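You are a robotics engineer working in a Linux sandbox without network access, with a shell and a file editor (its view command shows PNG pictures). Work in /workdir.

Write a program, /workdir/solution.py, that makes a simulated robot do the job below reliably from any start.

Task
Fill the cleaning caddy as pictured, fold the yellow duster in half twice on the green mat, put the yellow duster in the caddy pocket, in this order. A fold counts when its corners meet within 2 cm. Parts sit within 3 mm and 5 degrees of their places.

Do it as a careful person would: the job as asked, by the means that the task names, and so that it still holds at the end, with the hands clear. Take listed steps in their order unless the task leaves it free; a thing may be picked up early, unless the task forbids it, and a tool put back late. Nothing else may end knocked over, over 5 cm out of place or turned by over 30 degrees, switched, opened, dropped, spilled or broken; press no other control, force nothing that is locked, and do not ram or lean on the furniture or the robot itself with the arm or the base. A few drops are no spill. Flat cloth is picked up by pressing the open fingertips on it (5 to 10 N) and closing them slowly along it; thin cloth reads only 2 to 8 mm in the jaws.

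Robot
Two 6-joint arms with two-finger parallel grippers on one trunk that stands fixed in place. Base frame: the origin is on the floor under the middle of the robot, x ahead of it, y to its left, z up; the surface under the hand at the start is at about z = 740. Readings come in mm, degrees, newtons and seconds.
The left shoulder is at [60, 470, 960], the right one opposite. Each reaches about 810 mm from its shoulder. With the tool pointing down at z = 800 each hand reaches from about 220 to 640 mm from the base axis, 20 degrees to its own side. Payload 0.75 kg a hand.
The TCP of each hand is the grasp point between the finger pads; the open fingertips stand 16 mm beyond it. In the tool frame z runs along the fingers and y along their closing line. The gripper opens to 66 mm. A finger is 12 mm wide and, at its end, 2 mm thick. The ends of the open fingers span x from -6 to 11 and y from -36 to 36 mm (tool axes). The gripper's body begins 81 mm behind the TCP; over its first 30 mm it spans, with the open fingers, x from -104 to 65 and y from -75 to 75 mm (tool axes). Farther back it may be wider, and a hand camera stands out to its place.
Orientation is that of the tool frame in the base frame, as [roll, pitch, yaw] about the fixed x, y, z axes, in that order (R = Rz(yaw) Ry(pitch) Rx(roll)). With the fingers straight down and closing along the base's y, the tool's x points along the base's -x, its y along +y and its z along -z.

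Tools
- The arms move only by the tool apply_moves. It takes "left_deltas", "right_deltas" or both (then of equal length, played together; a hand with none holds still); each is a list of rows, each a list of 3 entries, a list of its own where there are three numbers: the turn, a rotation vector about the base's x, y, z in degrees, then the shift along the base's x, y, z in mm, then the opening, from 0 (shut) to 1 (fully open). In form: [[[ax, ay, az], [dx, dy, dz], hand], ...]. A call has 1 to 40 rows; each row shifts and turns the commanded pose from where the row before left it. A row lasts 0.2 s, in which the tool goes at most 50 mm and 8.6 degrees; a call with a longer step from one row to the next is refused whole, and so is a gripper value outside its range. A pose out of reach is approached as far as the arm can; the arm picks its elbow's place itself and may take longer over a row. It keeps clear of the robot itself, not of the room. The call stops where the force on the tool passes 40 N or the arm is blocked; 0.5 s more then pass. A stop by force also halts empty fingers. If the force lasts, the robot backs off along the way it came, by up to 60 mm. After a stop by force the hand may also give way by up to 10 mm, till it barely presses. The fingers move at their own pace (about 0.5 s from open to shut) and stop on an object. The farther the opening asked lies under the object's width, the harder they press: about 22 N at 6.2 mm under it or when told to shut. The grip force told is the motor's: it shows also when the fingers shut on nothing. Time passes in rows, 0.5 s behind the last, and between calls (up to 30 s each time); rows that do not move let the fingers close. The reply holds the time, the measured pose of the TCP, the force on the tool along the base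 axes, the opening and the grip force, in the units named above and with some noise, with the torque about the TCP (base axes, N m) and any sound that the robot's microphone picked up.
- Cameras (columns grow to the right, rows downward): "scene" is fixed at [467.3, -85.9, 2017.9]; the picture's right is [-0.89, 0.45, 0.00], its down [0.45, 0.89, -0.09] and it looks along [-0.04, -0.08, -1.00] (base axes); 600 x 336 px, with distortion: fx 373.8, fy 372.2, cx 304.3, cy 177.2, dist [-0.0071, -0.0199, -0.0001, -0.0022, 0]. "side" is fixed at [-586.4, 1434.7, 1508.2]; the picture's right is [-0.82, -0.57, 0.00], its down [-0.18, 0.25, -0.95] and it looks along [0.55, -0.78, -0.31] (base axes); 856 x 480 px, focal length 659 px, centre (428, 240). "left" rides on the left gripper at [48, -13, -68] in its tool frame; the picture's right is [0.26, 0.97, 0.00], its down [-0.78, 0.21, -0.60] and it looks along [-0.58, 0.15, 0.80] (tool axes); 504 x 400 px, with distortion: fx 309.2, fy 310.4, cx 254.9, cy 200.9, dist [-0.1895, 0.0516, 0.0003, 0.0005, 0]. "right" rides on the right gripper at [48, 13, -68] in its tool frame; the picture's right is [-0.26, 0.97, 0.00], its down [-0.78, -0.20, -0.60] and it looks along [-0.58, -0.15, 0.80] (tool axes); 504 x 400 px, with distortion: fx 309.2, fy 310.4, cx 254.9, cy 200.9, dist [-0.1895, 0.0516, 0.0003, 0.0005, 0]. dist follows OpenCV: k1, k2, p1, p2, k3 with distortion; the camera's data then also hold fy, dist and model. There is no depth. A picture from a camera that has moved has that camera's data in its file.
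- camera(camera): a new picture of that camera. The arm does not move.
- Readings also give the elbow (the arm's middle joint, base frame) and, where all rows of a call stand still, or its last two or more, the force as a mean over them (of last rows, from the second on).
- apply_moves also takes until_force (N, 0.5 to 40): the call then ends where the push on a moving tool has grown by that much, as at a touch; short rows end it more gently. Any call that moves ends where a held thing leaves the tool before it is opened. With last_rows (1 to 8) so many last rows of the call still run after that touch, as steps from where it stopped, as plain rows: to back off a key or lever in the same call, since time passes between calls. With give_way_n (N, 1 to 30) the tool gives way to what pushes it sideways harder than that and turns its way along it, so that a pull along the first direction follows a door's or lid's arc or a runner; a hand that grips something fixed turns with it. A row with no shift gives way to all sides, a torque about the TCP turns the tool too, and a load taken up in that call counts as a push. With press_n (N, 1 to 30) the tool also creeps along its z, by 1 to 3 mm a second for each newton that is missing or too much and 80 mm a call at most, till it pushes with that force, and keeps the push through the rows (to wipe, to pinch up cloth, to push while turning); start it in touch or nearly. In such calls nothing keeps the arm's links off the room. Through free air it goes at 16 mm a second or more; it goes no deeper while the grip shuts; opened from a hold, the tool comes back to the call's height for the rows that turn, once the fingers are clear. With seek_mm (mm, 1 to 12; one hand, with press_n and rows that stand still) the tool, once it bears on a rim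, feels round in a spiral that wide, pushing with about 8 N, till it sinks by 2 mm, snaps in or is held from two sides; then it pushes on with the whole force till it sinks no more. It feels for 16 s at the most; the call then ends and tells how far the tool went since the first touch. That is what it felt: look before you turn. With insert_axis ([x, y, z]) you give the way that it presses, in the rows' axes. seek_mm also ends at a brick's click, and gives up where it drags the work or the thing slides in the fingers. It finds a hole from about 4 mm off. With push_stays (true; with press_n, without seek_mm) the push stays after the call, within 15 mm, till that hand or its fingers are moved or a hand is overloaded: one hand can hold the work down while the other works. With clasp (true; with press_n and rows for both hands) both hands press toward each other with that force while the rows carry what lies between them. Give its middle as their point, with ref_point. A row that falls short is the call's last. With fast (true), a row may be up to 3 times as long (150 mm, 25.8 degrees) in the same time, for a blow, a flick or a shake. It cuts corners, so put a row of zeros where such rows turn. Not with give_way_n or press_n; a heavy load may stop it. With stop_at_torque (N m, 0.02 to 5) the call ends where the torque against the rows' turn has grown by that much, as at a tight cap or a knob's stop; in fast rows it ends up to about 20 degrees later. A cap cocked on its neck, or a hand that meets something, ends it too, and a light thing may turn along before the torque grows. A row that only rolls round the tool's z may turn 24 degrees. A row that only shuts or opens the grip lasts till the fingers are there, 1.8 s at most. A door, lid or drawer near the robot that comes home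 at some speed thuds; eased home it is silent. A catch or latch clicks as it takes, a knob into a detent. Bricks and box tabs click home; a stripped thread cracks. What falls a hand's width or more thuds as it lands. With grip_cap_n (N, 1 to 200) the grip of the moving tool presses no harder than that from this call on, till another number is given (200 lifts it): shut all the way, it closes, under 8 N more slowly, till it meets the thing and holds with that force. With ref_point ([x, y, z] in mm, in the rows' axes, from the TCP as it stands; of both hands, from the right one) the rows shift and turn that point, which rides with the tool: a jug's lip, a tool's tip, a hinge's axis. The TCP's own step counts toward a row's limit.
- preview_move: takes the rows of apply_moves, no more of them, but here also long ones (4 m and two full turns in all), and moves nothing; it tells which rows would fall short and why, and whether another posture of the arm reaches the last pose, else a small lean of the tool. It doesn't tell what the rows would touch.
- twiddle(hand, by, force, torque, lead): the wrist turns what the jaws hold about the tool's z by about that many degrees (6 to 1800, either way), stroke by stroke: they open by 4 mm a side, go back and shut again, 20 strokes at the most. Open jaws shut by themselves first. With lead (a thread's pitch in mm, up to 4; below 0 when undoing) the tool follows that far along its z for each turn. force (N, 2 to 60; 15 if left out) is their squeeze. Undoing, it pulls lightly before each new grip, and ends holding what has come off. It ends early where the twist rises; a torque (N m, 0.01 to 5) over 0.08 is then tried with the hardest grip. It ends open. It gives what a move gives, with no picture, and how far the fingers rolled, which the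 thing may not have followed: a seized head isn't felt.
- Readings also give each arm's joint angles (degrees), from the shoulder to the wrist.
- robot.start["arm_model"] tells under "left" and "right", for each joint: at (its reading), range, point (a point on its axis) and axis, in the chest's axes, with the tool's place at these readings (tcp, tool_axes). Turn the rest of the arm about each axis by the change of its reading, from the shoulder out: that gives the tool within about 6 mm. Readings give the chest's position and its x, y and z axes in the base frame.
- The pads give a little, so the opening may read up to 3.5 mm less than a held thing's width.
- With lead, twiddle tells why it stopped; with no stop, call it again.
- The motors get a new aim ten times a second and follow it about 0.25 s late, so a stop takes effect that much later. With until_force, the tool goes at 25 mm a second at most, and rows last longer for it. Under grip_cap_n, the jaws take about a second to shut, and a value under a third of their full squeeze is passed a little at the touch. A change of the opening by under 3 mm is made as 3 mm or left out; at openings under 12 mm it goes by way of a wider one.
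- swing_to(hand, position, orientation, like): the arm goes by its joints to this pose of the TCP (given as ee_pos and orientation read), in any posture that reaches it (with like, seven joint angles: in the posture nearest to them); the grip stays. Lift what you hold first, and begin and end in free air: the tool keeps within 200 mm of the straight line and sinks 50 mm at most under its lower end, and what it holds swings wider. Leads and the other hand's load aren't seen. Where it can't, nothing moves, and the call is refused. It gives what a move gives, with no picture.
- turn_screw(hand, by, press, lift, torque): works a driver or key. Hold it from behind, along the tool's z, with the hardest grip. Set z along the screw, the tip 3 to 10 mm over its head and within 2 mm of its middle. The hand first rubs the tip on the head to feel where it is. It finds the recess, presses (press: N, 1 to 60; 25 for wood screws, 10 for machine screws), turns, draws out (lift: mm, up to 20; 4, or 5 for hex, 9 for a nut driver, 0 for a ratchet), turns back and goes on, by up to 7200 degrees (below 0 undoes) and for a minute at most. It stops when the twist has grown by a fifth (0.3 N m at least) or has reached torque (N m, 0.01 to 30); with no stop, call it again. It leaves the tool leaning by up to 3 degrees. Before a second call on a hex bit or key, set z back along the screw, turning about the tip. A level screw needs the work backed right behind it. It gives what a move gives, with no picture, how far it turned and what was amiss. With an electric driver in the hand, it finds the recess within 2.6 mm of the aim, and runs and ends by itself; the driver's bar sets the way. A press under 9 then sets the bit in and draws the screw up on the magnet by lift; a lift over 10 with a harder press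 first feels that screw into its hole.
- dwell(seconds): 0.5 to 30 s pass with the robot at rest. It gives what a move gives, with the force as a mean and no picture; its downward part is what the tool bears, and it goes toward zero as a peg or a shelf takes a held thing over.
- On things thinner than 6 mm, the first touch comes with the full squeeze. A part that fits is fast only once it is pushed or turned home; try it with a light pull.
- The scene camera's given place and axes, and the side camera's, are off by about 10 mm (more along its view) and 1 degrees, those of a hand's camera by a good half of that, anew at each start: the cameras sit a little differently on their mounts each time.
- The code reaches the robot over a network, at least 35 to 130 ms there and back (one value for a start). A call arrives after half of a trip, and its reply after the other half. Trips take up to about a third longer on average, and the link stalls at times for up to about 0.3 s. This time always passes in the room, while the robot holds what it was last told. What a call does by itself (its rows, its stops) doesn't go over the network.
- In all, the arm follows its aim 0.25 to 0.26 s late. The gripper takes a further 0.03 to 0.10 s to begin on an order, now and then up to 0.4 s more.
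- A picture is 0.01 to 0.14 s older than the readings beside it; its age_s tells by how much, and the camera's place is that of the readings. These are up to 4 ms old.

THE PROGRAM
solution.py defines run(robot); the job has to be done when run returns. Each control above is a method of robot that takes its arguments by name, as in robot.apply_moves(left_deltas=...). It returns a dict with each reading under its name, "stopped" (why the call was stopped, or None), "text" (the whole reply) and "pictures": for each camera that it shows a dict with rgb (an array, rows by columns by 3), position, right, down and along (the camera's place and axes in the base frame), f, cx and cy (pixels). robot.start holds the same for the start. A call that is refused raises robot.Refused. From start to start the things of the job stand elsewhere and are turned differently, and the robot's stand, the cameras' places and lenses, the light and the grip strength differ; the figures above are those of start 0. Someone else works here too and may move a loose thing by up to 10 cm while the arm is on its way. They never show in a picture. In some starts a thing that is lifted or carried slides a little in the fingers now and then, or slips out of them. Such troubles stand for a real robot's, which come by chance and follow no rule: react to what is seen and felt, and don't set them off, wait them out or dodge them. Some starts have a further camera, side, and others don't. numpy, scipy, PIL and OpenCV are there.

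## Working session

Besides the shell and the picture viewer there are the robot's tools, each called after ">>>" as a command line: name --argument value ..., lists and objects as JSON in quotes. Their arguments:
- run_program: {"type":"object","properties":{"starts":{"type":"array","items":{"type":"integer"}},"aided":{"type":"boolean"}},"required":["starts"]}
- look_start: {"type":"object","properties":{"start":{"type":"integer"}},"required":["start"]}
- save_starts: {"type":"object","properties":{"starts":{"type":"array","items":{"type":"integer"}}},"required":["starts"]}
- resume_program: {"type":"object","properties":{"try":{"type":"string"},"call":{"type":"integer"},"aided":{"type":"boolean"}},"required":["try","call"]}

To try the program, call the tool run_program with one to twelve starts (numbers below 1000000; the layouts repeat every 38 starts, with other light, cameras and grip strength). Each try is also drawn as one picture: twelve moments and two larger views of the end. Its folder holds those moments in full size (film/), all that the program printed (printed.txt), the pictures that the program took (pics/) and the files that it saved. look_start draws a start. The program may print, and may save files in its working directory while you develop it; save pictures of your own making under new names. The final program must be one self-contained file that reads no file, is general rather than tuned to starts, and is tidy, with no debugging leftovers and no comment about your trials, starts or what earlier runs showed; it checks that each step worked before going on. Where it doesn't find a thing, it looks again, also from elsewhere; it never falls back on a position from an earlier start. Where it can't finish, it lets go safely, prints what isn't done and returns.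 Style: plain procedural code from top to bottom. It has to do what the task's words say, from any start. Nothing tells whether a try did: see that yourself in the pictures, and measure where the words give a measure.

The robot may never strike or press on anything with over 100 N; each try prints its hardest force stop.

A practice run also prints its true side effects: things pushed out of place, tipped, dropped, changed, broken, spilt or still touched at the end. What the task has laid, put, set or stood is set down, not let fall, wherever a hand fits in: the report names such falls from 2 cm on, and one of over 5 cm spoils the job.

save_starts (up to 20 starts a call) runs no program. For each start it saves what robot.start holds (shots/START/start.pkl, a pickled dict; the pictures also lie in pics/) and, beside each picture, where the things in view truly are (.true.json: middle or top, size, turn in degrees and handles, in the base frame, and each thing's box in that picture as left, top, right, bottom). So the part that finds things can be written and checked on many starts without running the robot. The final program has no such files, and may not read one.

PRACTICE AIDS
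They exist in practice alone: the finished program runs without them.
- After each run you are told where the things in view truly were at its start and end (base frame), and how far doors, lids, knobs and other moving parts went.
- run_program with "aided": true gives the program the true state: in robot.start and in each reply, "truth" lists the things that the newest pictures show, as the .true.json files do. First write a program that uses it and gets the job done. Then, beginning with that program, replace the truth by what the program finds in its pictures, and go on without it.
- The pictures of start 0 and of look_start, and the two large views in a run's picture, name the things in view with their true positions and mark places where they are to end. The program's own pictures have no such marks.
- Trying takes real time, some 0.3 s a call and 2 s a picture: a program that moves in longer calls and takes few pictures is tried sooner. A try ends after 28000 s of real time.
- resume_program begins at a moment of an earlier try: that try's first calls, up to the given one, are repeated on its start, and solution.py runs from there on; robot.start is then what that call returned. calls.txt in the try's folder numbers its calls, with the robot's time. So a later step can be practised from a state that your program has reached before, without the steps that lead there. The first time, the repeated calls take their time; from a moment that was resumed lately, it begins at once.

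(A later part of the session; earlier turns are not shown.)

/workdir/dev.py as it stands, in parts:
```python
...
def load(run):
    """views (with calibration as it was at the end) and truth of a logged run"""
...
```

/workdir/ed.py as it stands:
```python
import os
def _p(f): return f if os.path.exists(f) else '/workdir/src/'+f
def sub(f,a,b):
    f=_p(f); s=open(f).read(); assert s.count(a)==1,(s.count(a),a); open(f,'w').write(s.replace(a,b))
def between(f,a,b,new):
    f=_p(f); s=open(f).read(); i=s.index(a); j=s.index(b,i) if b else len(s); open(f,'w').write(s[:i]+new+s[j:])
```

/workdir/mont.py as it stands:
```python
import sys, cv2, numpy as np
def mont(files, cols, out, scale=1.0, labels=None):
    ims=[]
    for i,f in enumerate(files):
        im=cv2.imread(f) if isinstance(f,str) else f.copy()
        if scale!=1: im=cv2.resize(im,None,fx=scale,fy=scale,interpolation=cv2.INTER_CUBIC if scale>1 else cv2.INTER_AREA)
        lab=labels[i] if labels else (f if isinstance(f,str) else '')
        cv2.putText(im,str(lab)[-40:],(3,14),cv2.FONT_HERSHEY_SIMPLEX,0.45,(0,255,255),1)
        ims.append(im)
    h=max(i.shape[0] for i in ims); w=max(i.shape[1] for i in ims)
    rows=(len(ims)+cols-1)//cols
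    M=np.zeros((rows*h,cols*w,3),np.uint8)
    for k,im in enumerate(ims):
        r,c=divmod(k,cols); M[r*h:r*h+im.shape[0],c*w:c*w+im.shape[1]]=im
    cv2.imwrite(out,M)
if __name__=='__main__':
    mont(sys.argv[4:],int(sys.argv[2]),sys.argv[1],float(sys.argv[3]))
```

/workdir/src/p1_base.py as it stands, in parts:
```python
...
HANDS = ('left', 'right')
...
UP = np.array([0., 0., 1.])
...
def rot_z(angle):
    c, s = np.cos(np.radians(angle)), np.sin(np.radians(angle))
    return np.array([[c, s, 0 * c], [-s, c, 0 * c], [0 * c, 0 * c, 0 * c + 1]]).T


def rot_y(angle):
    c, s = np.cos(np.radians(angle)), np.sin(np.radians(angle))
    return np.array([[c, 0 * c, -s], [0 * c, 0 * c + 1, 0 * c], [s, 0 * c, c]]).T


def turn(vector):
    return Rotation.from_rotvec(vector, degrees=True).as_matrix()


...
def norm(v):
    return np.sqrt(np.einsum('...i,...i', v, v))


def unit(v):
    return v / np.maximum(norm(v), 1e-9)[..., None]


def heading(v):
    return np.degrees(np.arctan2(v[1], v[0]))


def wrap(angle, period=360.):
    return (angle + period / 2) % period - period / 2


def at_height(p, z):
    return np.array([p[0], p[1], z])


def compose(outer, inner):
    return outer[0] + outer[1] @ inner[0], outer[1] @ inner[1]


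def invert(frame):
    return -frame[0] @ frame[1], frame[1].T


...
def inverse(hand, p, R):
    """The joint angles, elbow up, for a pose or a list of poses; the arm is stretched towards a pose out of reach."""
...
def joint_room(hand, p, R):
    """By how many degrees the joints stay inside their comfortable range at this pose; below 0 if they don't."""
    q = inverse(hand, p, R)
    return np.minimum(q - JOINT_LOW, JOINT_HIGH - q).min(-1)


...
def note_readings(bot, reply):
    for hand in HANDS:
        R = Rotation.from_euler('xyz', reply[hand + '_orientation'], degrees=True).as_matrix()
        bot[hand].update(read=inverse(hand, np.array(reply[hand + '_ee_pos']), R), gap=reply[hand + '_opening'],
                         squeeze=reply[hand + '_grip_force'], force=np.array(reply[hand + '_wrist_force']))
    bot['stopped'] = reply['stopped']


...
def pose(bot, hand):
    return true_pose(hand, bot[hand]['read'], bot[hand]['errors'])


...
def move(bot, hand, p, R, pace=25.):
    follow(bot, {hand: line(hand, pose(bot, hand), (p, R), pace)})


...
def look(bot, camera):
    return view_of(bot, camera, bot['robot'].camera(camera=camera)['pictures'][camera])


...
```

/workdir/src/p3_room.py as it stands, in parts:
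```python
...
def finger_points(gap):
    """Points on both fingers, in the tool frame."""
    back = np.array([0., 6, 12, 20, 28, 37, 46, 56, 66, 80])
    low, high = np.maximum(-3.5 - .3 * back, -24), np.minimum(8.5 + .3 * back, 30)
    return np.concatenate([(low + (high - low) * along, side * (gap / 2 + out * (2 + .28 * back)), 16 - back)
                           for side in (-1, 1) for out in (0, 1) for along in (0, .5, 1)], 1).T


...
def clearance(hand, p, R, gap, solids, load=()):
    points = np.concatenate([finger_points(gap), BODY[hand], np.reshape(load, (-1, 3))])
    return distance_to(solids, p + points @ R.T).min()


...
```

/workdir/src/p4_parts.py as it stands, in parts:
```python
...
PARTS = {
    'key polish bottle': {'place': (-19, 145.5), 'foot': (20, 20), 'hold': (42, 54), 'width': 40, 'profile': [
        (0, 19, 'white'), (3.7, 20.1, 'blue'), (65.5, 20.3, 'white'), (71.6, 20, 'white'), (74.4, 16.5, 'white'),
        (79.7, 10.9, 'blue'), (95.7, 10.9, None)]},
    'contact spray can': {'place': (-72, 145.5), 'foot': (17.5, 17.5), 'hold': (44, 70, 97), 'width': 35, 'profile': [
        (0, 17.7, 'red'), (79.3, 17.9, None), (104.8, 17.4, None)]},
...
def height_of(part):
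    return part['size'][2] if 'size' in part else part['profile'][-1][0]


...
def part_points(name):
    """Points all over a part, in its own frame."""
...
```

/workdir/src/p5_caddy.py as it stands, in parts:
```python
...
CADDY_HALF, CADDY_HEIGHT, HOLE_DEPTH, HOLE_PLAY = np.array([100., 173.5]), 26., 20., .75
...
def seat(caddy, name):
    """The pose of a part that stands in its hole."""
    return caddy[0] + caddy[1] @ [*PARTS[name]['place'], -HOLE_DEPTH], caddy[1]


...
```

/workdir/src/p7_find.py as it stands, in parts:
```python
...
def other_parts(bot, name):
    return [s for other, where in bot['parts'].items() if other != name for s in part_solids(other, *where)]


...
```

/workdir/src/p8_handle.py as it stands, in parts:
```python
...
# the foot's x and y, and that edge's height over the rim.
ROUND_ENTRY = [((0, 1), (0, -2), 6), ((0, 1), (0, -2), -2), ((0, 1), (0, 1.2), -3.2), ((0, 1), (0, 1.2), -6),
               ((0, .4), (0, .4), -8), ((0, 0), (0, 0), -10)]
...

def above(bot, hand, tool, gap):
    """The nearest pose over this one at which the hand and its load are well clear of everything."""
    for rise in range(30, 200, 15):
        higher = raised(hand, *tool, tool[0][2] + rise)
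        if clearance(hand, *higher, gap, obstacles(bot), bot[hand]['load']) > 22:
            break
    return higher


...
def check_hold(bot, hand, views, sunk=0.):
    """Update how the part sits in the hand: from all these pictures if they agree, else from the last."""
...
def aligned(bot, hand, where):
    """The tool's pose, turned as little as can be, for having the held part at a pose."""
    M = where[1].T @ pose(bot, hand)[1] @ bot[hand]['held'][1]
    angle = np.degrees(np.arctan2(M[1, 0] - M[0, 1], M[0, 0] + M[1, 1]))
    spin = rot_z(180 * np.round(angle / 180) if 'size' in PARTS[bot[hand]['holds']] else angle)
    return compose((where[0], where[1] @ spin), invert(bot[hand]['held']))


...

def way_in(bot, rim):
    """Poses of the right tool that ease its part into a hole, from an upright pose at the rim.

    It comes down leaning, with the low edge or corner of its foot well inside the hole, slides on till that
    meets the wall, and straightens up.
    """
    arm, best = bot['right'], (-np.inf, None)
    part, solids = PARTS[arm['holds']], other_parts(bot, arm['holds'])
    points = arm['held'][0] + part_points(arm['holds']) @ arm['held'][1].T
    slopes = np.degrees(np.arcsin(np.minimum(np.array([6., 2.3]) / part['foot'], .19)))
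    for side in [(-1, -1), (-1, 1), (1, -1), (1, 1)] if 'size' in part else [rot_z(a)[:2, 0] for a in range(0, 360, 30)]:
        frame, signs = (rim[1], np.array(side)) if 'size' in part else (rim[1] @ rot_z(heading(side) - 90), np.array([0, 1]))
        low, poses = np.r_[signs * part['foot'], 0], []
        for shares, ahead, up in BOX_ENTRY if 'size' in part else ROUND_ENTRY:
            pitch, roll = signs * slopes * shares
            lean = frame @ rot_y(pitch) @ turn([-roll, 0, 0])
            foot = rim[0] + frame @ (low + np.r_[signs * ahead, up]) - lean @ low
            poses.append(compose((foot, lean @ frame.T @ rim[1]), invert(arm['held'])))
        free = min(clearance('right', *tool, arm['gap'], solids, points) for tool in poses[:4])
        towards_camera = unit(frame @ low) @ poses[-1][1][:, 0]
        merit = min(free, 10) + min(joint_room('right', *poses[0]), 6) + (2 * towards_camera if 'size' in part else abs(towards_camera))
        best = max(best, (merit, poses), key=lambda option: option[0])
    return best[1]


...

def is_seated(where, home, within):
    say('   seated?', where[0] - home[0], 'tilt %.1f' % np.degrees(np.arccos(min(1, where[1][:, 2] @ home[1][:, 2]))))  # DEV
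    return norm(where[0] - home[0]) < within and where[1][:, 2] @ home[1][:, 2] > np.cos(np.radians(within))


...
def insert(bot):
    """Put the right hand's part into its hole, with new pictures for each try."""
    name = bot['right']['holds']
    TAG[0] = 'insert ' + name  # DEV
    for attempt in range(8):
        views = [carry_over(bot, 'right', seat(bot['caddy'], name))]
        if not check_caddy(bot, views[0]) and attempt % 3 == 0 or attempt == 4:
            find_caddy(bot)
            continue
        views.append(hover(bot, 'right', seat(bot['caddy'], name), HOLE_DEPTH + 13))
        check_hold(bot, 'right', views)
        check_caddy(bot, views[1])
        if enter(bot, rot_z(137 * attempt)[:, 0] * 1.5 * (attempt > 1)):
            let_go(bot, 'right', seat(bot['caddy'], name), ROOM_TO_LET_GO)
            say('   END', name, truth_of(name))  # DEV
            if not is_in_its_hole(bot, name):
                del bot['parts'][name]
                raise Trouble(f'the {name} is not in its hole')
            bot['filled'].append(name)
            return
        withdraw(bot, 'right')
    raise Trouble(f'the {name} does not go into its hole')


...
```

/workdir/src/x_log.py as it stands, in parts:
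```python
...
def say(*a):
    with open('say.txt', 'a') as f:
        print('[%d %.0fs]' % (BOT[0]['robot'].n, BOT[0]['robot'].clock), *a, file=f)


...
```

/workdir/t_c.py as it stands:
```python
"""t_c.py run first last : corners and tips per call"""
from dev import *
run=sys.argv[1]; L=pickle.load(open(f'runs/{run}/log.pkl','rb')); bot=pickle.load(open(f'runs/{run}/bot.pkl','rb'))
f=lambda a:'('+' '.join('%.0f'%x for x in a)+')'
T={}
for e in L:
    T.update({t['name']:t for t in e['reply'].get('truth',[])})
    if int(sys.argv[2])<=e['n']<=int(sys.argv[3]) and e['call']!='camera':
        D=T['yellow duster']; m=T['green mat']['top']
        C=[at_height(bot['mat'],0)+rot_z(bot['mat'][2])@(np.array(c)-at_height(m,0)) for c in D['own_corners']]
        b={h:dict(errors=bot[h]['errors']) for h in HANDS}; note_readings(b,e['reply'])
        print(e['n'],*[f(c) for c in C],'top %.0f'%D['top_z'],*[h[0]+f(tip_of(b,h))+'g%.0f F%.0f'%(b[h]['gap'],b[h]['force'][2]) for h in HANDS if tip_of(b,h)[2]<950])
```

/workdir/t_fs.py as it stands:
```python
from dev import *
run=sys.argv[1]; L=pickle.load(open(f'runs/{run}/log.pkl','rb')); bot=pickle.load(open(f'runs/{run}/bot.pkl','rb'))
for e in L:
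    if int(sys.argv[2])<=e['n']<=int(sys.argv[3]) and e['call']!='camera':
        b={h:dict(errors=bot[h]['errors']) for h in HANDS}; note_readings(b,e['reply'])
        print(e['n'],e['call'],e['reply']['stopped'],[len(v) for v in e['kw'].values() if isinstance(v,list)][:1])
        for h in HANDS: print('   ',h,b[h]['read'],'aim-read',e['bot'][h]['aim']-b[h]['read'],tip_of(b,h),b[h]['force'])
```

```bash
cd /workdir; cat > t_in.py <<'E'
"""t_in.py run first last : believed and true pose of the held part in its hole's frame"""
from dev import *
run=sys.argv[1]; L=pickle.load(open(f'runs/{run}/log.pkl','rb')); T={}
f=lambda a:'('+' '.join('%5.1f'%x for x in a)+')'
for e in L:
    T.update({t['name']:t for t in e['reply'].get('truth',[])})
    if int(sys.argv[2])<=e['n']<=int(sys.argv[3]) and e['call']!='camera':
        b=pickle.loads(e['state']); note_readings(b,e['reply']); arm=b['right']; name=arm['holds']
        if not name: continue
        p,R=compose(invert(seat(b['caddy'],name)),compose(pose(b,'right'),arm['held']))
        h=height_of(PARTS[name])/2
        K=T['cleaning caddy']; c=(np.array(T[name]['centre'])-K['centre'])@rot_z(K['yaw'])-[*PARTS[name]['place'],-7]
        tool=compose(invert(seat(b['caddy'],name)),pose(b,'right'))
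        print(e['n'],'foot',f(p-20*UP),'ax',f(np.degrees(R[:2,2])),'yaw %.1f'%wrap(heading(R[:,0]),180),'mid',f(p+R[:,2]*h),'TRUE',f(c),'tilt',T[name].get('tilt'),'yaw %.0f'%wrap(T[name]['yaw']-K['yaw'],180),'F',f(arm['force']@b['caddy'][1]),K['centre'][:2], 'q',arm['read'].round() if e['n']==int(sys.argv[2]) else '')
E
python3 t_in.py 035_start14 411 441; echo; awk '/== cleaning cass/{p=1} p' runs/035_start22/say.txt | grep -v caddy | head -22 | cut -c1-200
```

```text
411 foot ( -0.3  -1.6  13.8) ax (  0.0   0.1) yaw -0.1 mid ( -0.3  -1.6  63.8) TRUE ( -2.0  -2.5  65.0) tilt 1 yaw 0 F ( -0.7   1.1   2.0) [455.0, -395.0] q [  2.  22. 107.  -0.  41.   7.]
413 foot (  1.7   0.9  13.2) ax (-10.6 -10.9) yaw -0.4 mid ( -3.8  -4.8  62.2) TRUE ( -5.0  -5.5  63.0) tilt 15 yaw 0 F ( -0.7   6.8  -2.7) [455.0, -395.0] q 
414 foot (  2.2   0.8   4.6) ax (-10.6 -10.6) yaw -0.2 mid ( -3.4  -4.8  53.5) TRUE ( -5.0  -5.5  55.0) tilt 15 yaw 0 F ( -0.1  -1.3   2.1) [455.0, -395.0] q 
415 foot (  0.9  -1.9   4.8) ax (-10.4 -10.8) yaw 0.1 mid ( -4.5  -7.6  53.7) TRUE ( -6.0  -8.5  55.0) tilt 15 yaw 0 F ( -1.7   7.0  -3.8) [455.0, -395.0] q 
416 foot ( -0.8  -1.2   3.6) ax (-10.9  -4.5) yaw 0.4 mid ( -6.5  -3.5  53.0) TRUE ( -8.0  -4.5  55.0) tilt 12 yaw 1 F (  1.1  -5.2   2.7) [455.0, -395.0] q 
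417 foot ( -1.0  -2.9  78.9) ax (-10.7  -4.3) yaw 0.5 mid ( -6.6  -5.1 128.3) TRUE ( -8.0  -6.5 130.0) tilt 11 yaw 1 F (  0.7   0.2  -4.6) [455.0, -395.0] q 
418 foot ( -0.4  -1.6  74.3) ax (  0.1   0.2) yaw 0.2 mid ( -0.4  -1.5 124.3) TRUE ( -2.0  -2.5 126.0) tilt 1 yaw 0 F (  0.4  -6.0  -0.1) [455.0, -395.0] q 
420 foot ( -0.9  -0.8  14.6) ax (  0.1   0.1) yaw 0.1 mid ( -0.9  -0.8  64.6) TRUE ( -3.0  -1.5  66.0) tilt 1 yaw 0 F ( -0.3  -0.6   2.8) [455.0, -395.0] q 
422 foot (  2.0   0.3  13.1) ax (-10.7 -10.6) yaw -0.3 mid ( -3.6  -5.2  62.0) TRUE ( -5.0  -6.5  64.0) tilt 15 yaw 0 F ( -1.5   5.9  -3.5) [455.0, -395.0] q 
423 foot (  1.9   0.3   5.7) ax (-10.3 -10.6) yaw 0.0 mid ( -3.6  -5.2  54.7) TRUE ( -5.0  -5.5  56.0) tilt 15 yaw 0 F ( -1.7  -0.3   2.6) [455.0, -395.0] q 
424 foot (  2.3  -0.9   4.6) ax (-10.5 -10.6) yaw -0.3 mid ( -3.2  -6.4  53.6) TRUE ( -5.0  -7.5  55.0) tilt 15 yaw 0 F (  0.2   3.8   4.6) [455.0, -395.0] q 
425 foot ( -1.5  -0.9   3.5) ax (-10.7  -4.4) yaw 0.3 mid ( -7.1  -3.2  52.9) TRUE ( -9.0  -4.5  55.0) tilt 11 yaw 1 F (  1.5  -6.9   4.2) [455.0, -395.0] q 
426 foot ( -3.5  -3.2  78.1) ax (-10.6  -4.0) yaw 0.1 mid ( -9.0  -5.3 127.5) TRUE (-10.0  -6.5 129.0) tilt 11 yaw 0 F (  0.0   0.9  -4.7) [455.0, -395.0] q 
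427 foot ( -0.0  -1.0  74.4) ax (  0.0   0.2) yaw -0.1 mid ( -0.0  -0.9 124.4) TRUE ( -1.0  -1.5 126.0) tilt 1 yaw 0 F ( -0.6  -5.2   0.3) [455.0, -395.0] q 
429 foot (  0.2  -2.0  13.8) ax ( -0.0   0.3) yaw -0.1 mid (  0.2  -1.8  63.8) TRUE ( -2.0  -2.5  66.0) tilt 1 yaw 0 F ( -0.0   0.0   2.4) [455.0, -395.0] q 
431 foot (  3.5   0.3  12.8) ax (-10.4 -10.5) yaw 0.0 mid ( -2.0  -5.2  61.7) TRUE ( -3.0  -6.5  63.0) tilt 15 yaw 0 F ( -0.3   7.0  -3.5) [455.0, -395.0] q 
432 foot (  5.3   1.3   7.7) ax (-10.6 -10.8) yaw -0.5 mid ( -0.3  -4.4  56.6) TRUE ( -2.0  -5.5  58.0) tilt 15 yaw 0 F ( -0.2   1.3   3.0) [455.0, -395.0] q 
433 foot (  4.7  -0.7  83.2) ax (-10.4 -10.5) yaw -0.3 mid ( -0.7  -6.2 132.2) TRUE ( -2.0  -7.5 134.0) tilt 15 yaw 0 F ( -0.3   1.5  -5.5) [455.0, -395.0] q 
434 foot ( -0.0  -2.4  74.5) ax ( -0.1   0.3) yaw -0.1 mid ( -0.1  -2.2 124.5) TRUE ( -2.0  -3.5 126.0) tilt 1 yaw 0 F (  0.4  -5.8  -1.3) [455.0, -395.0] q 
436 foot ( -0.1  -1.6  14.5) ax ( -0.0   0.2) yaw -0.1 mid ( -0.2  -1.5  64.5) TRUE ( -2.0  -2.5  66.0) tilt 1 yaw 0 F (  0.0   0.2   1.5) [455.0, -395.0] q 
438 foot (  0.9   2.6  14.5) ax (-10.4 -10.8) yaw -0.2 mid ( -4.6  -3.1  63.5) TRUE ( -6.0  -4.5  65.0) tilt 15 yaw 0 F ( -0.8   7.6  -2.8) [455.0, -395.0] q 
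439 foot (  1.6   1.3   6.6) ax (-10.4 -10.6) yaw 0.1 mid ( -3.8  -4.2  55.5) TRUE ( -6.0  -5.5  57.0) tilt 15 yaw 0 F ( -0.1   1.1   2.8) [455.0, -395.0] q 
440 foot (  0.1  -1.8   4.5) ax (-10.7 -10.6) yaw 0.0 mid ( -5.5  -7.3  53.5) TRUE ( -7.0  -8.5  55.0) tilt 15 yaw 0 F (  0.1   2.4   4.3) [455.0, -395.0] q 
441 foot ( -1.4  -1.1   3.4) ax (-10.9  -4.6) yaw 0.2 mid ( -7.1  -3.5  52.7) TRUE ( -9.0  -4.5  55.0) tilt 12 yaw 0 F (  1.2  -5.7   3.1) [455.0, -395.0] q 

[409 849s] == cleaning cassette box
[412 858s]    pin cleaning cassette box [303.7 390.6 740.1] n 171 share 0.57 score 0.68 TRUTH [0.6 1. ] tilt 0
[412 858s]    pin cleaning cassette box [304.  390.1 739.7] n 171 share 0.58 score 0.68 TRUTH [0.8 0.7] tilt 0
[414 862s]    first [1.7 0.4 1.3]
[414 862s]    grip left cleaning cassette box tilt 3 [-23.5   0.   42. ] off [1.7 0.4 1.3]
[417 865s]    marks 87 [-0.1  0.   0.5] [0.6 0.  0.6]
[420 872s]    held cleaning cassette box gap 12.8 [ 0.4 -0.1 -0.1] [ 0.   0.2 -0. ] share 0.95
[422 874s]    held cleaning cassette box gap 12.8 [ 0.  -0.  -0.1] [-0.  -0.1 -0. ] share 0.96
[423 876s]    set [378.1   4.5 744. ] off [-1.2  0.3 -1.4] [ 0.6 -0.6  2.2]
[428 893s]    pin cleaning cassette box [377.8   3.4 743.8] n 170 share 0.84 score 0.70 TRUTH [-0.4 -0.8] tilt 0
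[430 896s]    first [-0.1  2.5  2. ]
[432 898s]    grip right cleaning cassette box tilt 0 [-23.5   0.   58. ] off [-1.2 -0.   1.4]
[435 901s]    marks 73 [-0.1  0.3  0.2] [ 0.  -0.1  0.1]
[438 911s]    held cleaning cassette box gap 12.8 [-0.1 -0.1  0.5] [-0. -0. -0.] share 0.89
[440 913s]    held cleaning cassette box gap 12.8 [-0.  -0.   0.5] [-0.1  0.  -0. ] share 0.91
[444 921s]    STUCK [0. 0.] [0.6 3.  1.8] [0.5 1.2 3.  1.5] [ 0.5  1.2  2.4 -3.2] [-0.5  0.8  3.7  3.8]
[447 924s]    held cleaning cassette box gap 12.8 [-0.  -0.1  0.2] [0. 0. 0.] share 0.89
[449 927s]    held cleaning cassette box gap 12.8 [-0.1 -0.   0.2] [-0. -0.  0.] share 0.92
[453 934s]    STUCK [-0.  0.] [0.8 3.2 3.1] [0.5 0.5 2.7 0.7] [ 0.8  1.7  2.1 -3.7] [-1.   1.   3.4  3.5]
[456 938s]    held cleaning cassette box gap 12.8 [ 0.1 -0.   0.2] [0.  0.1 0. ] share 0.90
[458 940s]    held cleaning cassette box gap 12.8 [-0. -0. -0.] [ 0. -0.  0.] share 0.92
[460 944s]    STUCK [ 0.1 -1.5] [0.8 2.4 1.1] [0.9 0.6 3.2 1.8]
```

```bash
cd /workdir; grep -E "==|STUCK|IN |grip|TROUBLE|MOVED|seated|down" runs/035_start1/say.txt | awk '/== fader/{p=1} /== head/{p=0} p' | cut -c1-190 | (head -8; echo ...; tail -12); n=$(grep -m1 STUCK runs/035_start1/say.txt | sed 's/\[\([0-9]*\).*/\1/'); python3 t_in.py 035_start1 $((n-6)) $((n+9)) | cut -c1-175
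```

```text
[226 476s] == fader grease pot
[230 485s]    grip right fader grease pot tilt 30 [ 2.2  0.  43.2] off [ 0.  -1.5 -0.3]
[242 509s]    STUCK [0. 0.] [ 1.4 -0.9  1.6] [ 0.6 -0.2  1.5  2.6] [ 1.7 -0.9  2.9  1. ] [ 2.4 -0.6  3.7  8.5]
[251 523s]    STUCK [-0.  0.] [2.3 0.1 2.6] [ 1.  -0.6  1.7  1.7] [ 2.  -1.3  1.3  0.9] [ 0.8 -1.5  2.5  7.4]
[260 537s]    STUCK [ 0.1 -1.5] [ 2.  -0.4  1.9] [ 1.3 -0.2  2.   1.6] [ 1.7 -1.2  2.6  1.5] [ 1.7 -1.2  3.6  5.8]
[269 551s]    STUCK [0.9 1.2] [ 3.3 -0.5  3. ] [ 0.7 -0.4  2.3  1.7] [ 2.6 -1.   2.2  2. ] [ 3.  -0.8  4.5  9.1]
[282 577s]    STUCK [ 1.2 -0.9] [ 2.2 -1.2  2.1] [ 1.6 -1.1  3.1  2.1] [ 3.7 -0.3  2.1  3.4] [ 3.6 -0.1  4.6 10.5]
[290 589s]    STUCK [-0.3  1.5] [ 2.  -1.   2.5] [ 2.2 -0.8  3.   1.1] [ 2.3 -0.7  3.   2.3]
...
237 foot ( -1.0  -0.8  13.7) ax ( -0.3   0.1) yaw -30.3 mid ( -1.1  -0.7  56.4) TRUE ( -0.5  -2.2  59.0) tilt 0 yaw -55 F ( -0.4  -0.5   2.0) [454.0, -428.0] q 
239 foot ( -2.2  -0.7   9.9) ax (  4.9  -2.7) yaw -30.3 mid ( -0.3  -1.8  52.5) TRUE (  1.5  -2.2  54.0) tilt 6 yaw -55 F ( -1.8   4.8   1.2) [454.0, -428.0] q 
240 foot ( -1.7   0.2   1.8) ax (  5.2  -2.9) yaw -30.5 mid (  0.4  -0.9  44.3) TRUE (  2.5  -1.3  46.0) tilt 7 yaw -55 F ( -1.4   1.2   2.6) [454.0, -428.0] q 
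241 foot (  0.5  -2.6   2.0) ax (  5.0  -2.7) yaw -30.5 mid (  2.5  -3.7  44.5) TRUE (  4.5  -4.3  46.0) tilt 6 yaw -55 F ( -1.2   4.6   1.0) [454.0, -428.0] q 
242 foot (  0.8  -3.5  -0.0) ax (  5.0  -2.5) yaw -30.8 mid (  2.8  -4.5  42.5) TRUE (  5.5  -4.3  44.0) tilt 6 yaw -56 F (  0.8  -0.2   8.5) [454.0, -428.0] q 
243 foot (  0.0  -4.7  90.9) ax (  4.7  -2.4) yaw -31.0 mid (  1.9  -5.6 133.5) TRUE (  4.4  -6.3 135.0) tilt 6 yaw -56 F ( -0.1  -1.2  -5.0) [454.0, -428.0] q 
244 foot ( -0.3  -1.5  91.2) ax ( -0.3   0.2) yaw -30.0 mid ( -0.4  -1.5 133.8) TRUE (  1.5  -1.2 135.0) tilt 0 yaw -55 F (  1.9  -5.7  -1.6) [454.0, -428.0] q 
246 foot ( -0.7  -1.5  16.1) ax ( -0.0   0.1) yaw -30.1 mid ( -0.7  -1.4  58.8) TRUE (  1.5  -1.2  60.0) tilt 0 yaw -55 F (  0.3  -0.6   1.8) [454.0, -428.0] q 
248 foot ( -1.3  -1.5  10.9) ax (  4.9  -2.8) yaw -30.4 mid (  0.7  -2.6  53.5) TRUE (  2.5  -3.3  55.0) tilt 6 yaw -55 F ( -0.9   5.0   0.7) [454.0, -428.0] q 
249 foot ( -2.0  -0.2   2.0) ax (  5.1  -2.9) yaw -30.3 mid (  0.0  -1.3  44.5) TRUE (  2.5  -2.3  46.0) tilt 7 yaw -55 F ( -0.2   1.8   1.7) [454.0, -428.0] q 
250 foot (  0.1  -2.8   0.4) ax (  5.0  -2.8) yaw -30.3 mid (  2.1  -4.0  42.9) TRUE (  4.5  -4.3  44.0) tilt 6 yaw -55 F ( -1.8   3.3   0.9) [454.0, -428.0] q 
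251 foot ( -0.1  -1.2  -1.2) ax (  5.1  -3.2) yaw -30.4 mid (  1.9  -2.5  41.3) TRUE (  4.5  -2.3  43.0) tilt 7 yaw -55 F ( -0.8   4.2   7.4) [454.0, -428.0] q 
```

```bash
cd /workdir; cat > t_bias.py <<'E'
"""true minus believed part middle, in the hole's frame, and tracking in free air"""
from dev import *
import os
for run in sorted(glob.glob(f'runs/{sys.argv[1]}_start*')):
    if not os.path.exists(run+'/log.pkl'): continue
    L=pickle.load(open(f'{run}/log.pkl','rb')); T={}; B={}
    for e in L:
        T.update({t['name']:t for t in e['reply'].get('truth',[])})
        if e['tag'].startswith('insert') and e['call']=='apply_moves':
            b=pickle.loads(e['state']); note_readings(b,e['reply']); arm=b['right']; name=arm['holds']
            if not name: continue
            p,R=compose(invert(seat(b['caddy'],name)),compose(pose(b,'right'),arm['held']))
            if not 18<p[2]<36: continue
            K=T['cleaning caddy']; c=(np.array(T[name]['centre'])-K['centre'])@b['caddy'][1]@rot_z(-b['mat'][2])-[*PARTS[name]['place'],-7]
            B.setdefault(name,[]).append(c-p-R[:,2]*height_of(PARTS[name])/2)
    print(run[9:].ljust(8),*['('+' '.join('%4.1f'%x for x in np.median(B[n][:8],0))+')' for n in PARTS if n in B])
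E
python3 t_bias.py 035
```

```text
start1   ( 0.2  0.9  0.9) ( 0.8  0.7  0.9) ( 0.8  1.1  1.1) ( 0.5  1.2  1.1) ( 1.7 -0.5  1.4) ( 0.2  0.8  0.3) ( 0.2  1.5  0.1) (-0.3  0.9  0.7) ( 0.6  1.0  2.8)
start12  (-1.0 -0.3  0.0) (-0.5 -0.5  0.5) (-1.1 -0.7  0.5) (-0.8  0.1  0.8) (-1.4 -0.1  1.0) (-1.2  0.0  0.7) (-1.9 -0.6  0.8) (-1.1 -0.2  1.6) (-0.0  1.1  0.2)
start13  (-0.1  0.3  0.2) ( 0.7 -0.4  1.2) ( 0.0  0.8  0.6) (-0.9  0.7  0.9) ( 0.1  0.5  0.7) ( 0.5 -0.1  1.1) ( 0.5  0.1 -0.5) (-0.6 -0.1  1.0) (-0.3 -0.4  0.9)
start14  (-0.5 -0.1  0.3) (-0.3  0.2  0.2) (-1.2 -0.2  0.3) ( 0.2 -1.5  1.3) (-1.0 -0.8  1.3) (-0.6 -0.2  0.3) (-1.4 -0.6 -0.4) (-1.2 -1.3  1.4) (-0.9 -1.1  0.0)
start15  (-0.1  0.8 -0.0) (-0.8  0.9  0.4) (-1.0  1.5  0.4) (-1.0  0.4  0.9) ( 0.2  0.6  0.8) (-0.0  0.9  0.5) (-0.2 -0.2 -0.3) (-0.1 -0.7  1.3) ( 0.5  0.3 -0.7)
start19  ( 0.1 -1.0 -0.2) ( 0.4 -1.2  1.2) (-0.4 -0.4  0.5) (-0.3 -0.5  0.6) (-0.5 -0.1  0.7) ( 0.4  0.5  1.0) (-0.7 -0.7 -0.7) (-0.6 -1.0  1.7) ( 0.4  0.1  0.4)
start20  ( 0.4  1.4  1.0) ( 0.4 -0.7  0.8) ( 0.4  0.7  1.4) (-0.0 -1.3 -0.1) ( 1.5 -1.7  0.3) (-0.2  1.0  1.4) ( 2.0 -2.7  0.5) ( 1.1  2.2 -1.0) ( 2.6 -1.0  0.5)
start22  ( 1.0 -0.0 -0.2) (-0.1 -1.5  0.8) ( 0.8 -0.1  0.1) ( 1.2  0.7  0.4) ( 0.5 -0.0  0.3) ( 0.9  0.6  1.1) ( 0.8 -0.4 -0.5) ( 0.6 -0.5  0.9) ( 0.3  0.0  1.0)
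start4   ( 0.8  1.1 -5.3) ( 0.3 -1.2  0.9) ( 0.2  0.7 -0.5) (-0.3  0.7  0.6) ( 0.0  0.4  0.5) ( 0.5  0.2  0.5) (-0.0 -0.2  0.0) (-0.0 -0.3  2.0) ( 0.4  0.1  0.2)
start7   (-0.1  0.8 -0.3) ( 0.1  0.0  0.4) (-0.5  0.9  0.0) ( 0.3  0.5  0.7) (-0.0  0.1  1.5) ( 0.7  0.7  0.6) ( 0.8  1.1 -0.8) (-0.3  0.1  1.6) ( 0.1  0.6 -0.0)
start8   ( 0.4  0.9  0.8) ( 0.9  1.0  0.9) ( 0.2  0.9 -0.5) ( 0.2  1.4  0.5) (-0.9  0.3  0.5) ( 0.1  1.1  0.3) ( 0.3  1.7 -0.3) ( 0.2  0.2  0.2) ( 0.6  2.0 -0.1)
start9   (-1.0 -0.3  0.1) (-3.6 -1.5  0.2) (-1.8 -0.6 -1.0) (-1.3 -0.7  0.7) (-1.3  0.1  1.1) (-0.7 -1.1  1.4) (-0.9  0.0 -1.2) ( 1.5 -0.1  0.4) (-1.1 -0.2  0.6)
```

```bash
cd /workdir; python3 - <<'E'
from ed import *
f='src/p8_handle.py'
between(f,"ROUND_ENTRY = [","\n\ndef above","""ROUND_ENTRY = [((0, 1), (0, -3), 6), ((0, 1), (0, -3), -7), ((0, 1), (0, 1.5), -9), ((0, .4), (0, .5), -11), ((0, 0), (0, 0), -13)]
BOX_ENTRY = [((1, 1), (-4.5, -4), 6), ((1, 1), (-4.5, -4), -7), ((1, 1), (-3, 1), -8.5), ((1, .4), (-1, .5), -10),
             ((1, 0), (2, 0), -11), ((.3, 0), (2, 0), -12), ((0, 0), (0, 0), -13)]
""")
between(f,"def way_in","def is_seated",'''def way_in(bot, rim, wish):
    """Poses of the right tool that ease its part into a hole, from an upright pose at the rim.

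    It comes down leaning, if it can towards a wished side, till the low edge or corner of its foot bears in the
    hole; it slides on till that meets the wall, and straightens up.
    """
    arm, best = bot['right'], (-np.inf, None)
    part, solids = PARTS[arm['holds']], other_parts(bot, arm['holds'])
    points = arm['held'][0] + part_points(arm['holds']) @ arm['held'][1].T
    slopes = np.degrees(np.arcsin(np.minimum(np.array([6., 3.7]) / part['foot'], [.19, .28])))
    sides = list(product((-1, 1), repeat=2)) if 'size' in part else [rot_z(angle)[:2, 0] for angle in range(0, 360, 30)]
    for side, steepness in product(sides, (1, .75, .55)):
        frame, signs = (rim[1], np.array(side)) if 'size' in part else (rim[1] @ rot_z(heading(side) - 90), np.array([0, 1]))
        low, poses = np.r_[signs * part['foot'], 0], []
        for shares, ahead, up in BOX_ENTRY if 'size' in part else ROUND_ENTRY:
            pitch, roll = signs * slopes * shares * steepness
            lean = frame @ rot_y(pitch) @ turn([-roll, 0, 0])
            foot = rim[0] + frame @ (low + np.r_[signs * ahead, up]) - lean @ low
            poses.append(compose((foot, lean @ frame.T @ rim[1]), invert(arm['held'])))
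        free = min(clearance('right', *tool, arm['gap'], solids, points) for tool in poses[:4])
        towards_camera = unit(frame @ low) @ poses[-1][1][:, 0]
        merit = min(free, 8) + min(joint_room('right', *poses[0]), 5) + 10 * steepness + unit(frame @ np.r_[signs, 0]) @ wish
        merit += 2 * towards_camera if 'size' in part else -abs(towards_camera)
        best = max(best, (merit, poses), key=lambda option: option[0])
    return best[1]


def enter(bot, offset):
    """Try to get the right hand's part down into its hole, aiming off by an offset; tells whether it went in."""
    arm, home = bot['right'], seat(bot['caddy'], bot['right']['holds'])
    p, R = aligned(bot, 'right', home)
    over, *below = way_in(bot, compose((p + HOLE_DEPTH * UP + offset, R), arm['held']), -2 * offset)
    move(bot, 'right', *over, 4)
    bias = np.clip((pose(bot, 'right')[0] - over[0]) * .5, -1.5, 1.5)
    log = [pose(bot, 'right')[0] - over[0]]  # DEV
    for goal, turned in below:
        move(bot, 'right', goal - bias, turned, 2)
        log.append(np.r_[pose(bot, 'right')[0] - goal, arm['force'][2]][2:])  # DEV
        if pose(bot, 'right')[0][2] - goal[2] > 6:
            say('   STUCK', offset[:2], *log)  # DEV
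            return False
    say('   IN', offset[:2], *log)  # DEV
    fingertips = np.min(finger_points(arm['gap']) @ R[2])
    move(bot, 'right', at_height((p + offset + pose(bot, 'right')[0]) / 2, max(p[2] - 2, home[0][2] + HOLE_DEPTH + 1 - fingertips)), R, 3)
    say('   down', pose(bot, 'right')[0] - p, arm['force'])  # DEV
    check_hold(bot, 'right', [look(bot, 'right')], HOLE_DEPTH + 3)
    return is_seated(compose(pose(bot, 'right'), arm['held']), home, 7)


''')
sub(f,"* 1.5 * (attempt > 1)","* 1.2 * (attempt > 0)")
E
grep -n -A12 "R pairs 284" runs/035_start19/say.txt | cut -c1-170 | head -20; for s in 4 20; do grep -B3 "fell short" runs/035_start$s/say.txt | cut -c1-150; done
```

```text
242:[496 1070s] R pairs 284 284
243-[496 1070s] plan 5.5 [-5. 12.  0.] [ 25.   0. 180.]
244-[504 1090s] stray 64
245-[505 1101s] gaps 2.0 2.2
246-[508 1105s] TROUBLE stopped in row 9 (left hand): the force on the tool passed its limit at 40 N (the readings are from after the stop); the commanded pose is now the
247-[512 1118s] seen [247 275 215 273] 0.815
248-[512 1118s] R pairs 256 222
249-[512 1118s] plan 5.4 [-5. 12.  0.] [ 25.   0. 180.]
250-[518 1135s] stray 0
251-[519 1145s] gaps 2.8 5.0
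252-[522 1149s] TROUBLE stopped in row 7 (left hand): the force on the tool passed its limit at 40 N (the readings are from after the stop); the commanded pose is now the
253-[526 1161s] seen [229 273 191 274] 0.742
254-[526 1161s] R pairs 236 196
[161 337s]    held contact spray can gap 33.8 [ 0.1 -0.  -0.1] [ 0.  0. -0.] share 0.86
[161 337s]    caddy [ 1.5 -0.6 -0. ] n 13 share 1.00
[165 342s]    STUCK [ 0.1 -1.5] [ 1.   0.4 -2.7] [ 1.6 -0.7 -1.3 -1.7] [ 1.2 -0.4  0.1 -2.1] [ 1.6  0.8  4.  -0.7]
[168 347s] TROUBLE an arm fell short of its goal
[752 1366s]    caddy [-0.2  0.   0.2] n 99 share 0.98
[754 1370s]    STUCK [-0.8 -1.3] [ 5.7  0.9 -0.1] [ 4.1  1.   3.9 -0.3]
[755 1373s] TROUBLE the screen wipes pack does not go into its hole
[759 1383s] TROUBLE an arm fell short of its goal
```

```bash
cd /workdir; python3 t_fs.py 035_start19 503 507; python3 t_c.py 035_start19 503 506; python3 t_fs.py 035_start4 165 168 | grep -v left; python3 t_fs.py 035_start20 755 759 | grep -v left; ls runs/035_start19/film
```

```text
503 apply_moves None [1]
    left [ 48.1   67.33  34.3   10.25  69.96 -42.34] aim-read [ 0.08 -1.93  1.82  0.12 -1.32  0.12] [453.21 -15.04 747.31] [-10.9  12.2   2.6]
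    right [ 26.36  34.98  98.22   0.68  46.68 -65.  ] aim-read [-0.09  0.27 -1.72 -0.14  0.39  0.27] [ 456.13 -275.38  749.13] [-5.6 -2.5  1.6]
505 apply_moves None [17]
    left [ 48.14  67.62  34.24  10.57  70.28 -42.82] aim-read [-0.   -1.64  2.11 -0.26 -1.39  0.3 ] [450.73 -14.71 744.46] [ 6.3 -5.9  8.2]
    right [ 26.35  35.56  98.76   0.8   45.96 -65.21] aim-read [-0.04 -0.15 -1.14 -0.18  0.35  0.32] [ 452.91 -276.66  742.62] [0.8 0.6 3.9]
506 apply_moves stopped in row 9 (left hand): the force on the tool passed its limit at 40 N (the readings are from after the stop); the commanded pose is now the measured one [40]
    left [ 48.94  64.75  38.62   7.79  68.23 -41.74] aim-read [  2.75 -39.62  45.93  13.72   7.07 -16.21] [449.36 -11.59 750.98] [-5.   6.2 -3.4]
    right [ 26.98  30.7   98.37   0.87  50.72 -64.87] aim-read [ 26.38 -25.7   17.07  15.31  13.77  35.98] [ 452.14 -271.51  781.43] [0.7 0.7 2.3]
507 swing_to None [3]
    left [ 48.91  64.93  38.21   7.86  68.53 -41.77] aim-read [ 0.03 -1.56 -0.04 -0.07 -0.29  0.02] [449.54 -11.79 751.26] [-8.7  9.4 -4.3]
    right [ 26.98  30.72  98.37   0.87  50.69 -64.87] aim-read [ 26.38 -25.72  17.06  15.31  13.8   35.98] [ 452.14 -271.51  781.23] [0.5 0.8 2.2]
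503 (302 -2 743) (316 -283 744) (599 -274 743) (585 7 743) top 744 l(453 -15 747)g41 F3 r(456 -275 749)g41 F2
505 (322 1 743) (329 -280 744) (578 -278 743) (573 4 743) top 756 l(451 -15 744)g2 F8 r(453 -277 743)g2 F4
506 (322 1 743) (338 -280 744) (561 -282 743) (574 -1 743) top 794 l(449 -12 751)g2 F-3 r(452 -272 781)g2 F2
165 apply_moves None [3]
    right [ 19.85  57.23  36.59   6.55  75.02 -49.38] aim-read [ 0.11 -2.96  1.88  0.2  -1.42 -0.07] [ 640.42 -237.44  841.29] [ 8.4  3.5 -0.7]
166 apply_moves None [11]
    right [ 19.85  57.1   20.1    6.08  92.   -47.46] aim-read [ 0.11 -2.48  2.72  0.15 -1.66 -0.15] [ 632.34 -241.12  927.92] [5.  2.  0.2]
167 apply_moves None [3]
    right [ 15.9   61.27  13.78  14.32  94.07 -49.5 ] aim-read [ 0.1  -4.47  6.59  0.36 -3.72 -1.12] [ 641.86 -251.54  922.18] [-5.8 -1.9 -1.9]
168 swing_to None [3]
    right [ 15.92  61.23  14.56  14.23  93.72 -49.48] aim-read [-0.01 -1.34 -1.23  0.09  0.36 -0.02] [ 641.46 -251.8   918.26] [ 3.3  1.2 -2.4]
755 apply_moves None [10]
    right [-10.35  24.29  87.01  19.11  55.02 -20.88] aim-read [-0.4  -2.95  1.1   0.67 -0.98 -0.69] [ 562.4  -507.11  893.74] [ 1.6  0.4 -4.6]
756 apply_moves None [1]
    right [-10.36  24.28  86.93  19.1   55.09 -20.86] aim-read [-0.39 -2.94  1.17  0.69 -1.06 -0.71] [ 562.5  -507.22  894.14] [ 2.   0.4 -4.4]
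757 apply_moves None [7]
    right [-10.33  23.56  82.1   17.68  60.9  -18.56] aim-read [-0.41 -2.95  1.    0.45 -0.89 -0.5 ] [ 566.31 -508.77  923.28] [ 1.5  0.2 -4.6]
758 apply_moves None [34]
    right [61.62 57.14 16.18 -0.06 99.97 17.79] aim-read [  2.65  -1.23  25.3   -0.92 -24.93   3.16] [341.58  47.7  944.45] [-1.1 -3.3  0.8]
759 swing_to None [3]
    right [ 61.65  58.68  12.85  -0.07 101.77  17.82] aim-read [-0.03 -2.87  2.88  0.   -1.78 -0.02] [341.31  47.86 945.73] [ 0.1 -0.1  0. ]
00_0s.png
01_51s.png
02_105s.png
03_186s.png
04_299s.png
05_481s.png
06_671s.png
07_921s.png
08_1090s.png
09_1178s.png
10_1208s.png
11_1214s.png
```

```bash
cd /workdir; cat > t_el.py <<'E'
from dev import *
rows=[]
for run in sorted(glob.glob('runs/035_start*')):
    L=pickle.load(open(f'{run}/log.pkl','rb')); prev=None
    for e in L:
        if e['call']=='apply_moves' and prev:
            for h in HANDS:
                d=e['kw'].get(h+'_deltas')
                if not d: continue
                # commanded path, backwards from the aim when not stopped
                r=prev['reply']; p=np.array(r[h+'_ee_pos']); R=Rotation.from_euler('xyz',r[h+'_orientation'],degrees=True).as_matrix(); Q=[inverse(h,p,R)]
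                for s,t,_ in d:
                    p=p+t; R=turn(s)@R; Q.append(inverse(h,p,R))
                Q=np.array(Q); st=e['reply']['stopped'] or ''
                if 'force' in st and h in st:
                    k=int(st.split('row ')[1].split()[0]); print(run,e['n'],h,k); print(Q[:k+2:2].round())
                rows.append((Q[:,2].min(),Q[-1,2],norm(np.array(e['reply'][h+'_wrist_force'])),e['tag'].startswith('yel')))
        prev=e
rows=np.array(rows)
for lo,hi in ((0,18),(18,22),(22,26),(26,30),(30,35),(35,42),(42,55),(55,180)):
    m=(rows[:,1]>=lo)&(rows[:,1]<hi); n=(rows[:,0]>=lo)&(rows[:,0]<hi)
    if m.any(): print(lo,hi,m.sum(),'F',np.percentile(rows[m,2],[50,95,100]).round(),'paths',n.sum(),'cloth',(n&(rows[:,3]>0)).sum())
E
python3 t_el.py
```

```text
Traceback (most recent call last):
  File "/workdir/t_el.py", line 11, in <module>
    r=prev['reply']; p=np.array(r[h+'_ee_pos']); R=Rotation.from_euler('xyz',r[h+'_orientation'],degrees=True).as_matrix(); Q=[inverse(h,p,R)]
                                ~^^^^^^^^^^^^^
KeyError: 'left_ee_pos'
```

```bash
cd /workdir; sed -i "s/^        prev=e/        if 'left_ee_pos' in e['reply']: prev=e/" t_el.py; python3 t_el.py
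```

```text
runs/035_start19 506 left 9
[[ 48.  68.  34.  11.  70. -43.]
 [ 48.  64.  36.  10.  70. -42.]
 [ 49.  63.  37.   9.  69. -42.]
 [ 49.  61.  39.   9.  69. -42.]
 [ 49.  59.  40.   8.  69. -41.]
 [ 49.  57.  42.   7.  69. -41.]]
runs/035_start19 520 left 7
[[ 48.  66.  38.  11.  69. -44.]
 [ 48.  63.  39.  10.  69. -44.]
 [ 48.  61.  40.  10.  69. -44.]
 [ 48.  60.  40.  10.  70. -43.]
 [ 48.  59.  41.   9.  70. -43.]]
runs/035_start19 533 left 11
[[ 47.  66.  38.  11.  69. -45.]
 [ 48.  63.  39.  10.  68. -45.]
 [ 48.  61.  41.  10.  68. -45.]
 [ 48.  59.  42.   9.  68. -44.]
 [ 48.  57.  43.   8.  67. -44.]
 [ 49.  55.  45.   7.  67. -43.]
 [ 49.  52.  47.   6.  68. -43.]]
0 18 1 F [6. 6. 6.] paths 9 cloth 0
18 22 4 F [3. 5. 6.] paths 4 cloth 0
22 26 6 F [ 6. 15. 15.] paths 15 cloth 0
26 30 23 F [10. 15. 16.] paths 43 cloth 0
30 35 58 F [13. 16. 20.] paths 98 cloth 10
35 42 141 F [ 9. 16. 19.] paths 199 cloth 28
42 55 715 F [ 6. 14. 18.] paths 905 cloth 170
55 180 5839 F [ 5. 11. 33.] paths 5514 cloth 504
```

```bash
cd /workdir; python3 - <<'E'
import cv2,numpy as np
a=[cv2.imread(f'runs/035_start19/film/{n}.png') for n in ('08_1090s','09_1178s')]
print(a[0].shape); cv2.imwrite('v/a.png',np.hstack(a))
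E
python3 t_fs.py 035_start19 519 521 | grep -v right;  python3 t_fs.py 035_start19 532 534 | grep -v right; grep " set " runs/035_start19/say.txt | cut -c1-100
```

```text
(400, 640, 3)
519 apply_moves None [17]
    left [ 47.6   65.6   38.03  10.59  68.8  -44.05] aim-read [ 0.35 -0.55  0.24  0.   -0.66 -0.07] [452.08  -6.99 745.95] [-3.1  4.5  8.5]
520 apply_moves stopped in row 7 (left hand): the force on the tool passed its limit at 40 N (the readings are from after the stop); the commanded pose is now the measured one [40]
    left [ 47.88  64.5   39.75   9.66  67.97 -43.31] aim-read [  3.8  -39.36  44.79  11.86   7.33 -14.64] [451.15  -5.68 748.13] [-3.1  2.5 -3.8]
521 swing_to None [3]
    left [ 47.88  64.5   39.75   9.66  67.97 -43.31] aim-read [ 0.   -1.38 -0.45  0.    0.01  0.  ] [451.15  -5.68 748.13] [-8.3  8.1 -5.7]
532 apply_moves None [17]
    left [ 47.39  65.94  37.61  10.99  68.89 -45.47] aim-read [ 0.28 -0.33 -0.48 -0.25 -0.02  0.26] [453.26  -6.74 744.68] [-4.6  6.7  5.5]
533 apply_moves stopped in row 11 (left hand): the force on the tool passed its limit at 40 N (the readings are from after the stop); the commanded pose is now the measured one [40]
    left [ 48.72  62.    43.02   8.3   67.38 -43.73] aim-read [  2.96 -36.87  41.53  13.22   7.92 -14.23] [444.3   -4.58 756.56] [ 3.8 -3.6 -1. ]
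534 swing_to None [3]
    left [ 48.67  62.02  43.     8.37  67.3  -43.71] aim-read [ 0.05 -1.38 -0.43 -0.07  0.09 -0.02] [444.79  -4.56 756.54] [ 5.6 -6.  -1.5]
[88 209s]    set [307.9  28.1 742. ] off [ 0.5 -1.2 -0.3] [-0.5  0.3  4.7]
[191 444s]    set [307.9  16.1 742. ] off [ 2.9  0.4 -0.7] [ 0.8 -0.7  5.3]
[231 535s]    set [283.9  76.1 740. ] off [  6.6 -11.2  25.1] [ 3.8 -5.4 32.8]
[274 624s]    set [283.9  88.1 740. ] off [ 0.9 -1.6 -1.5] [ 0.5 -0.6  2. ]
[329 753s]    set [307.9  16.1 742. ] off [ 2.  -0.3 -0.4] [0.9 1.1 6.3]
[395 878s]    set [307.9  88.1 740. ] off [ 1.5 -2.5 -0.6] [ 0.9 -0.6  3. ]
[464 1008s]    set [331.9 112.1 740. ] off [ 1.9 -2.9 -0.7] [0.1 0.2 4. ]
```

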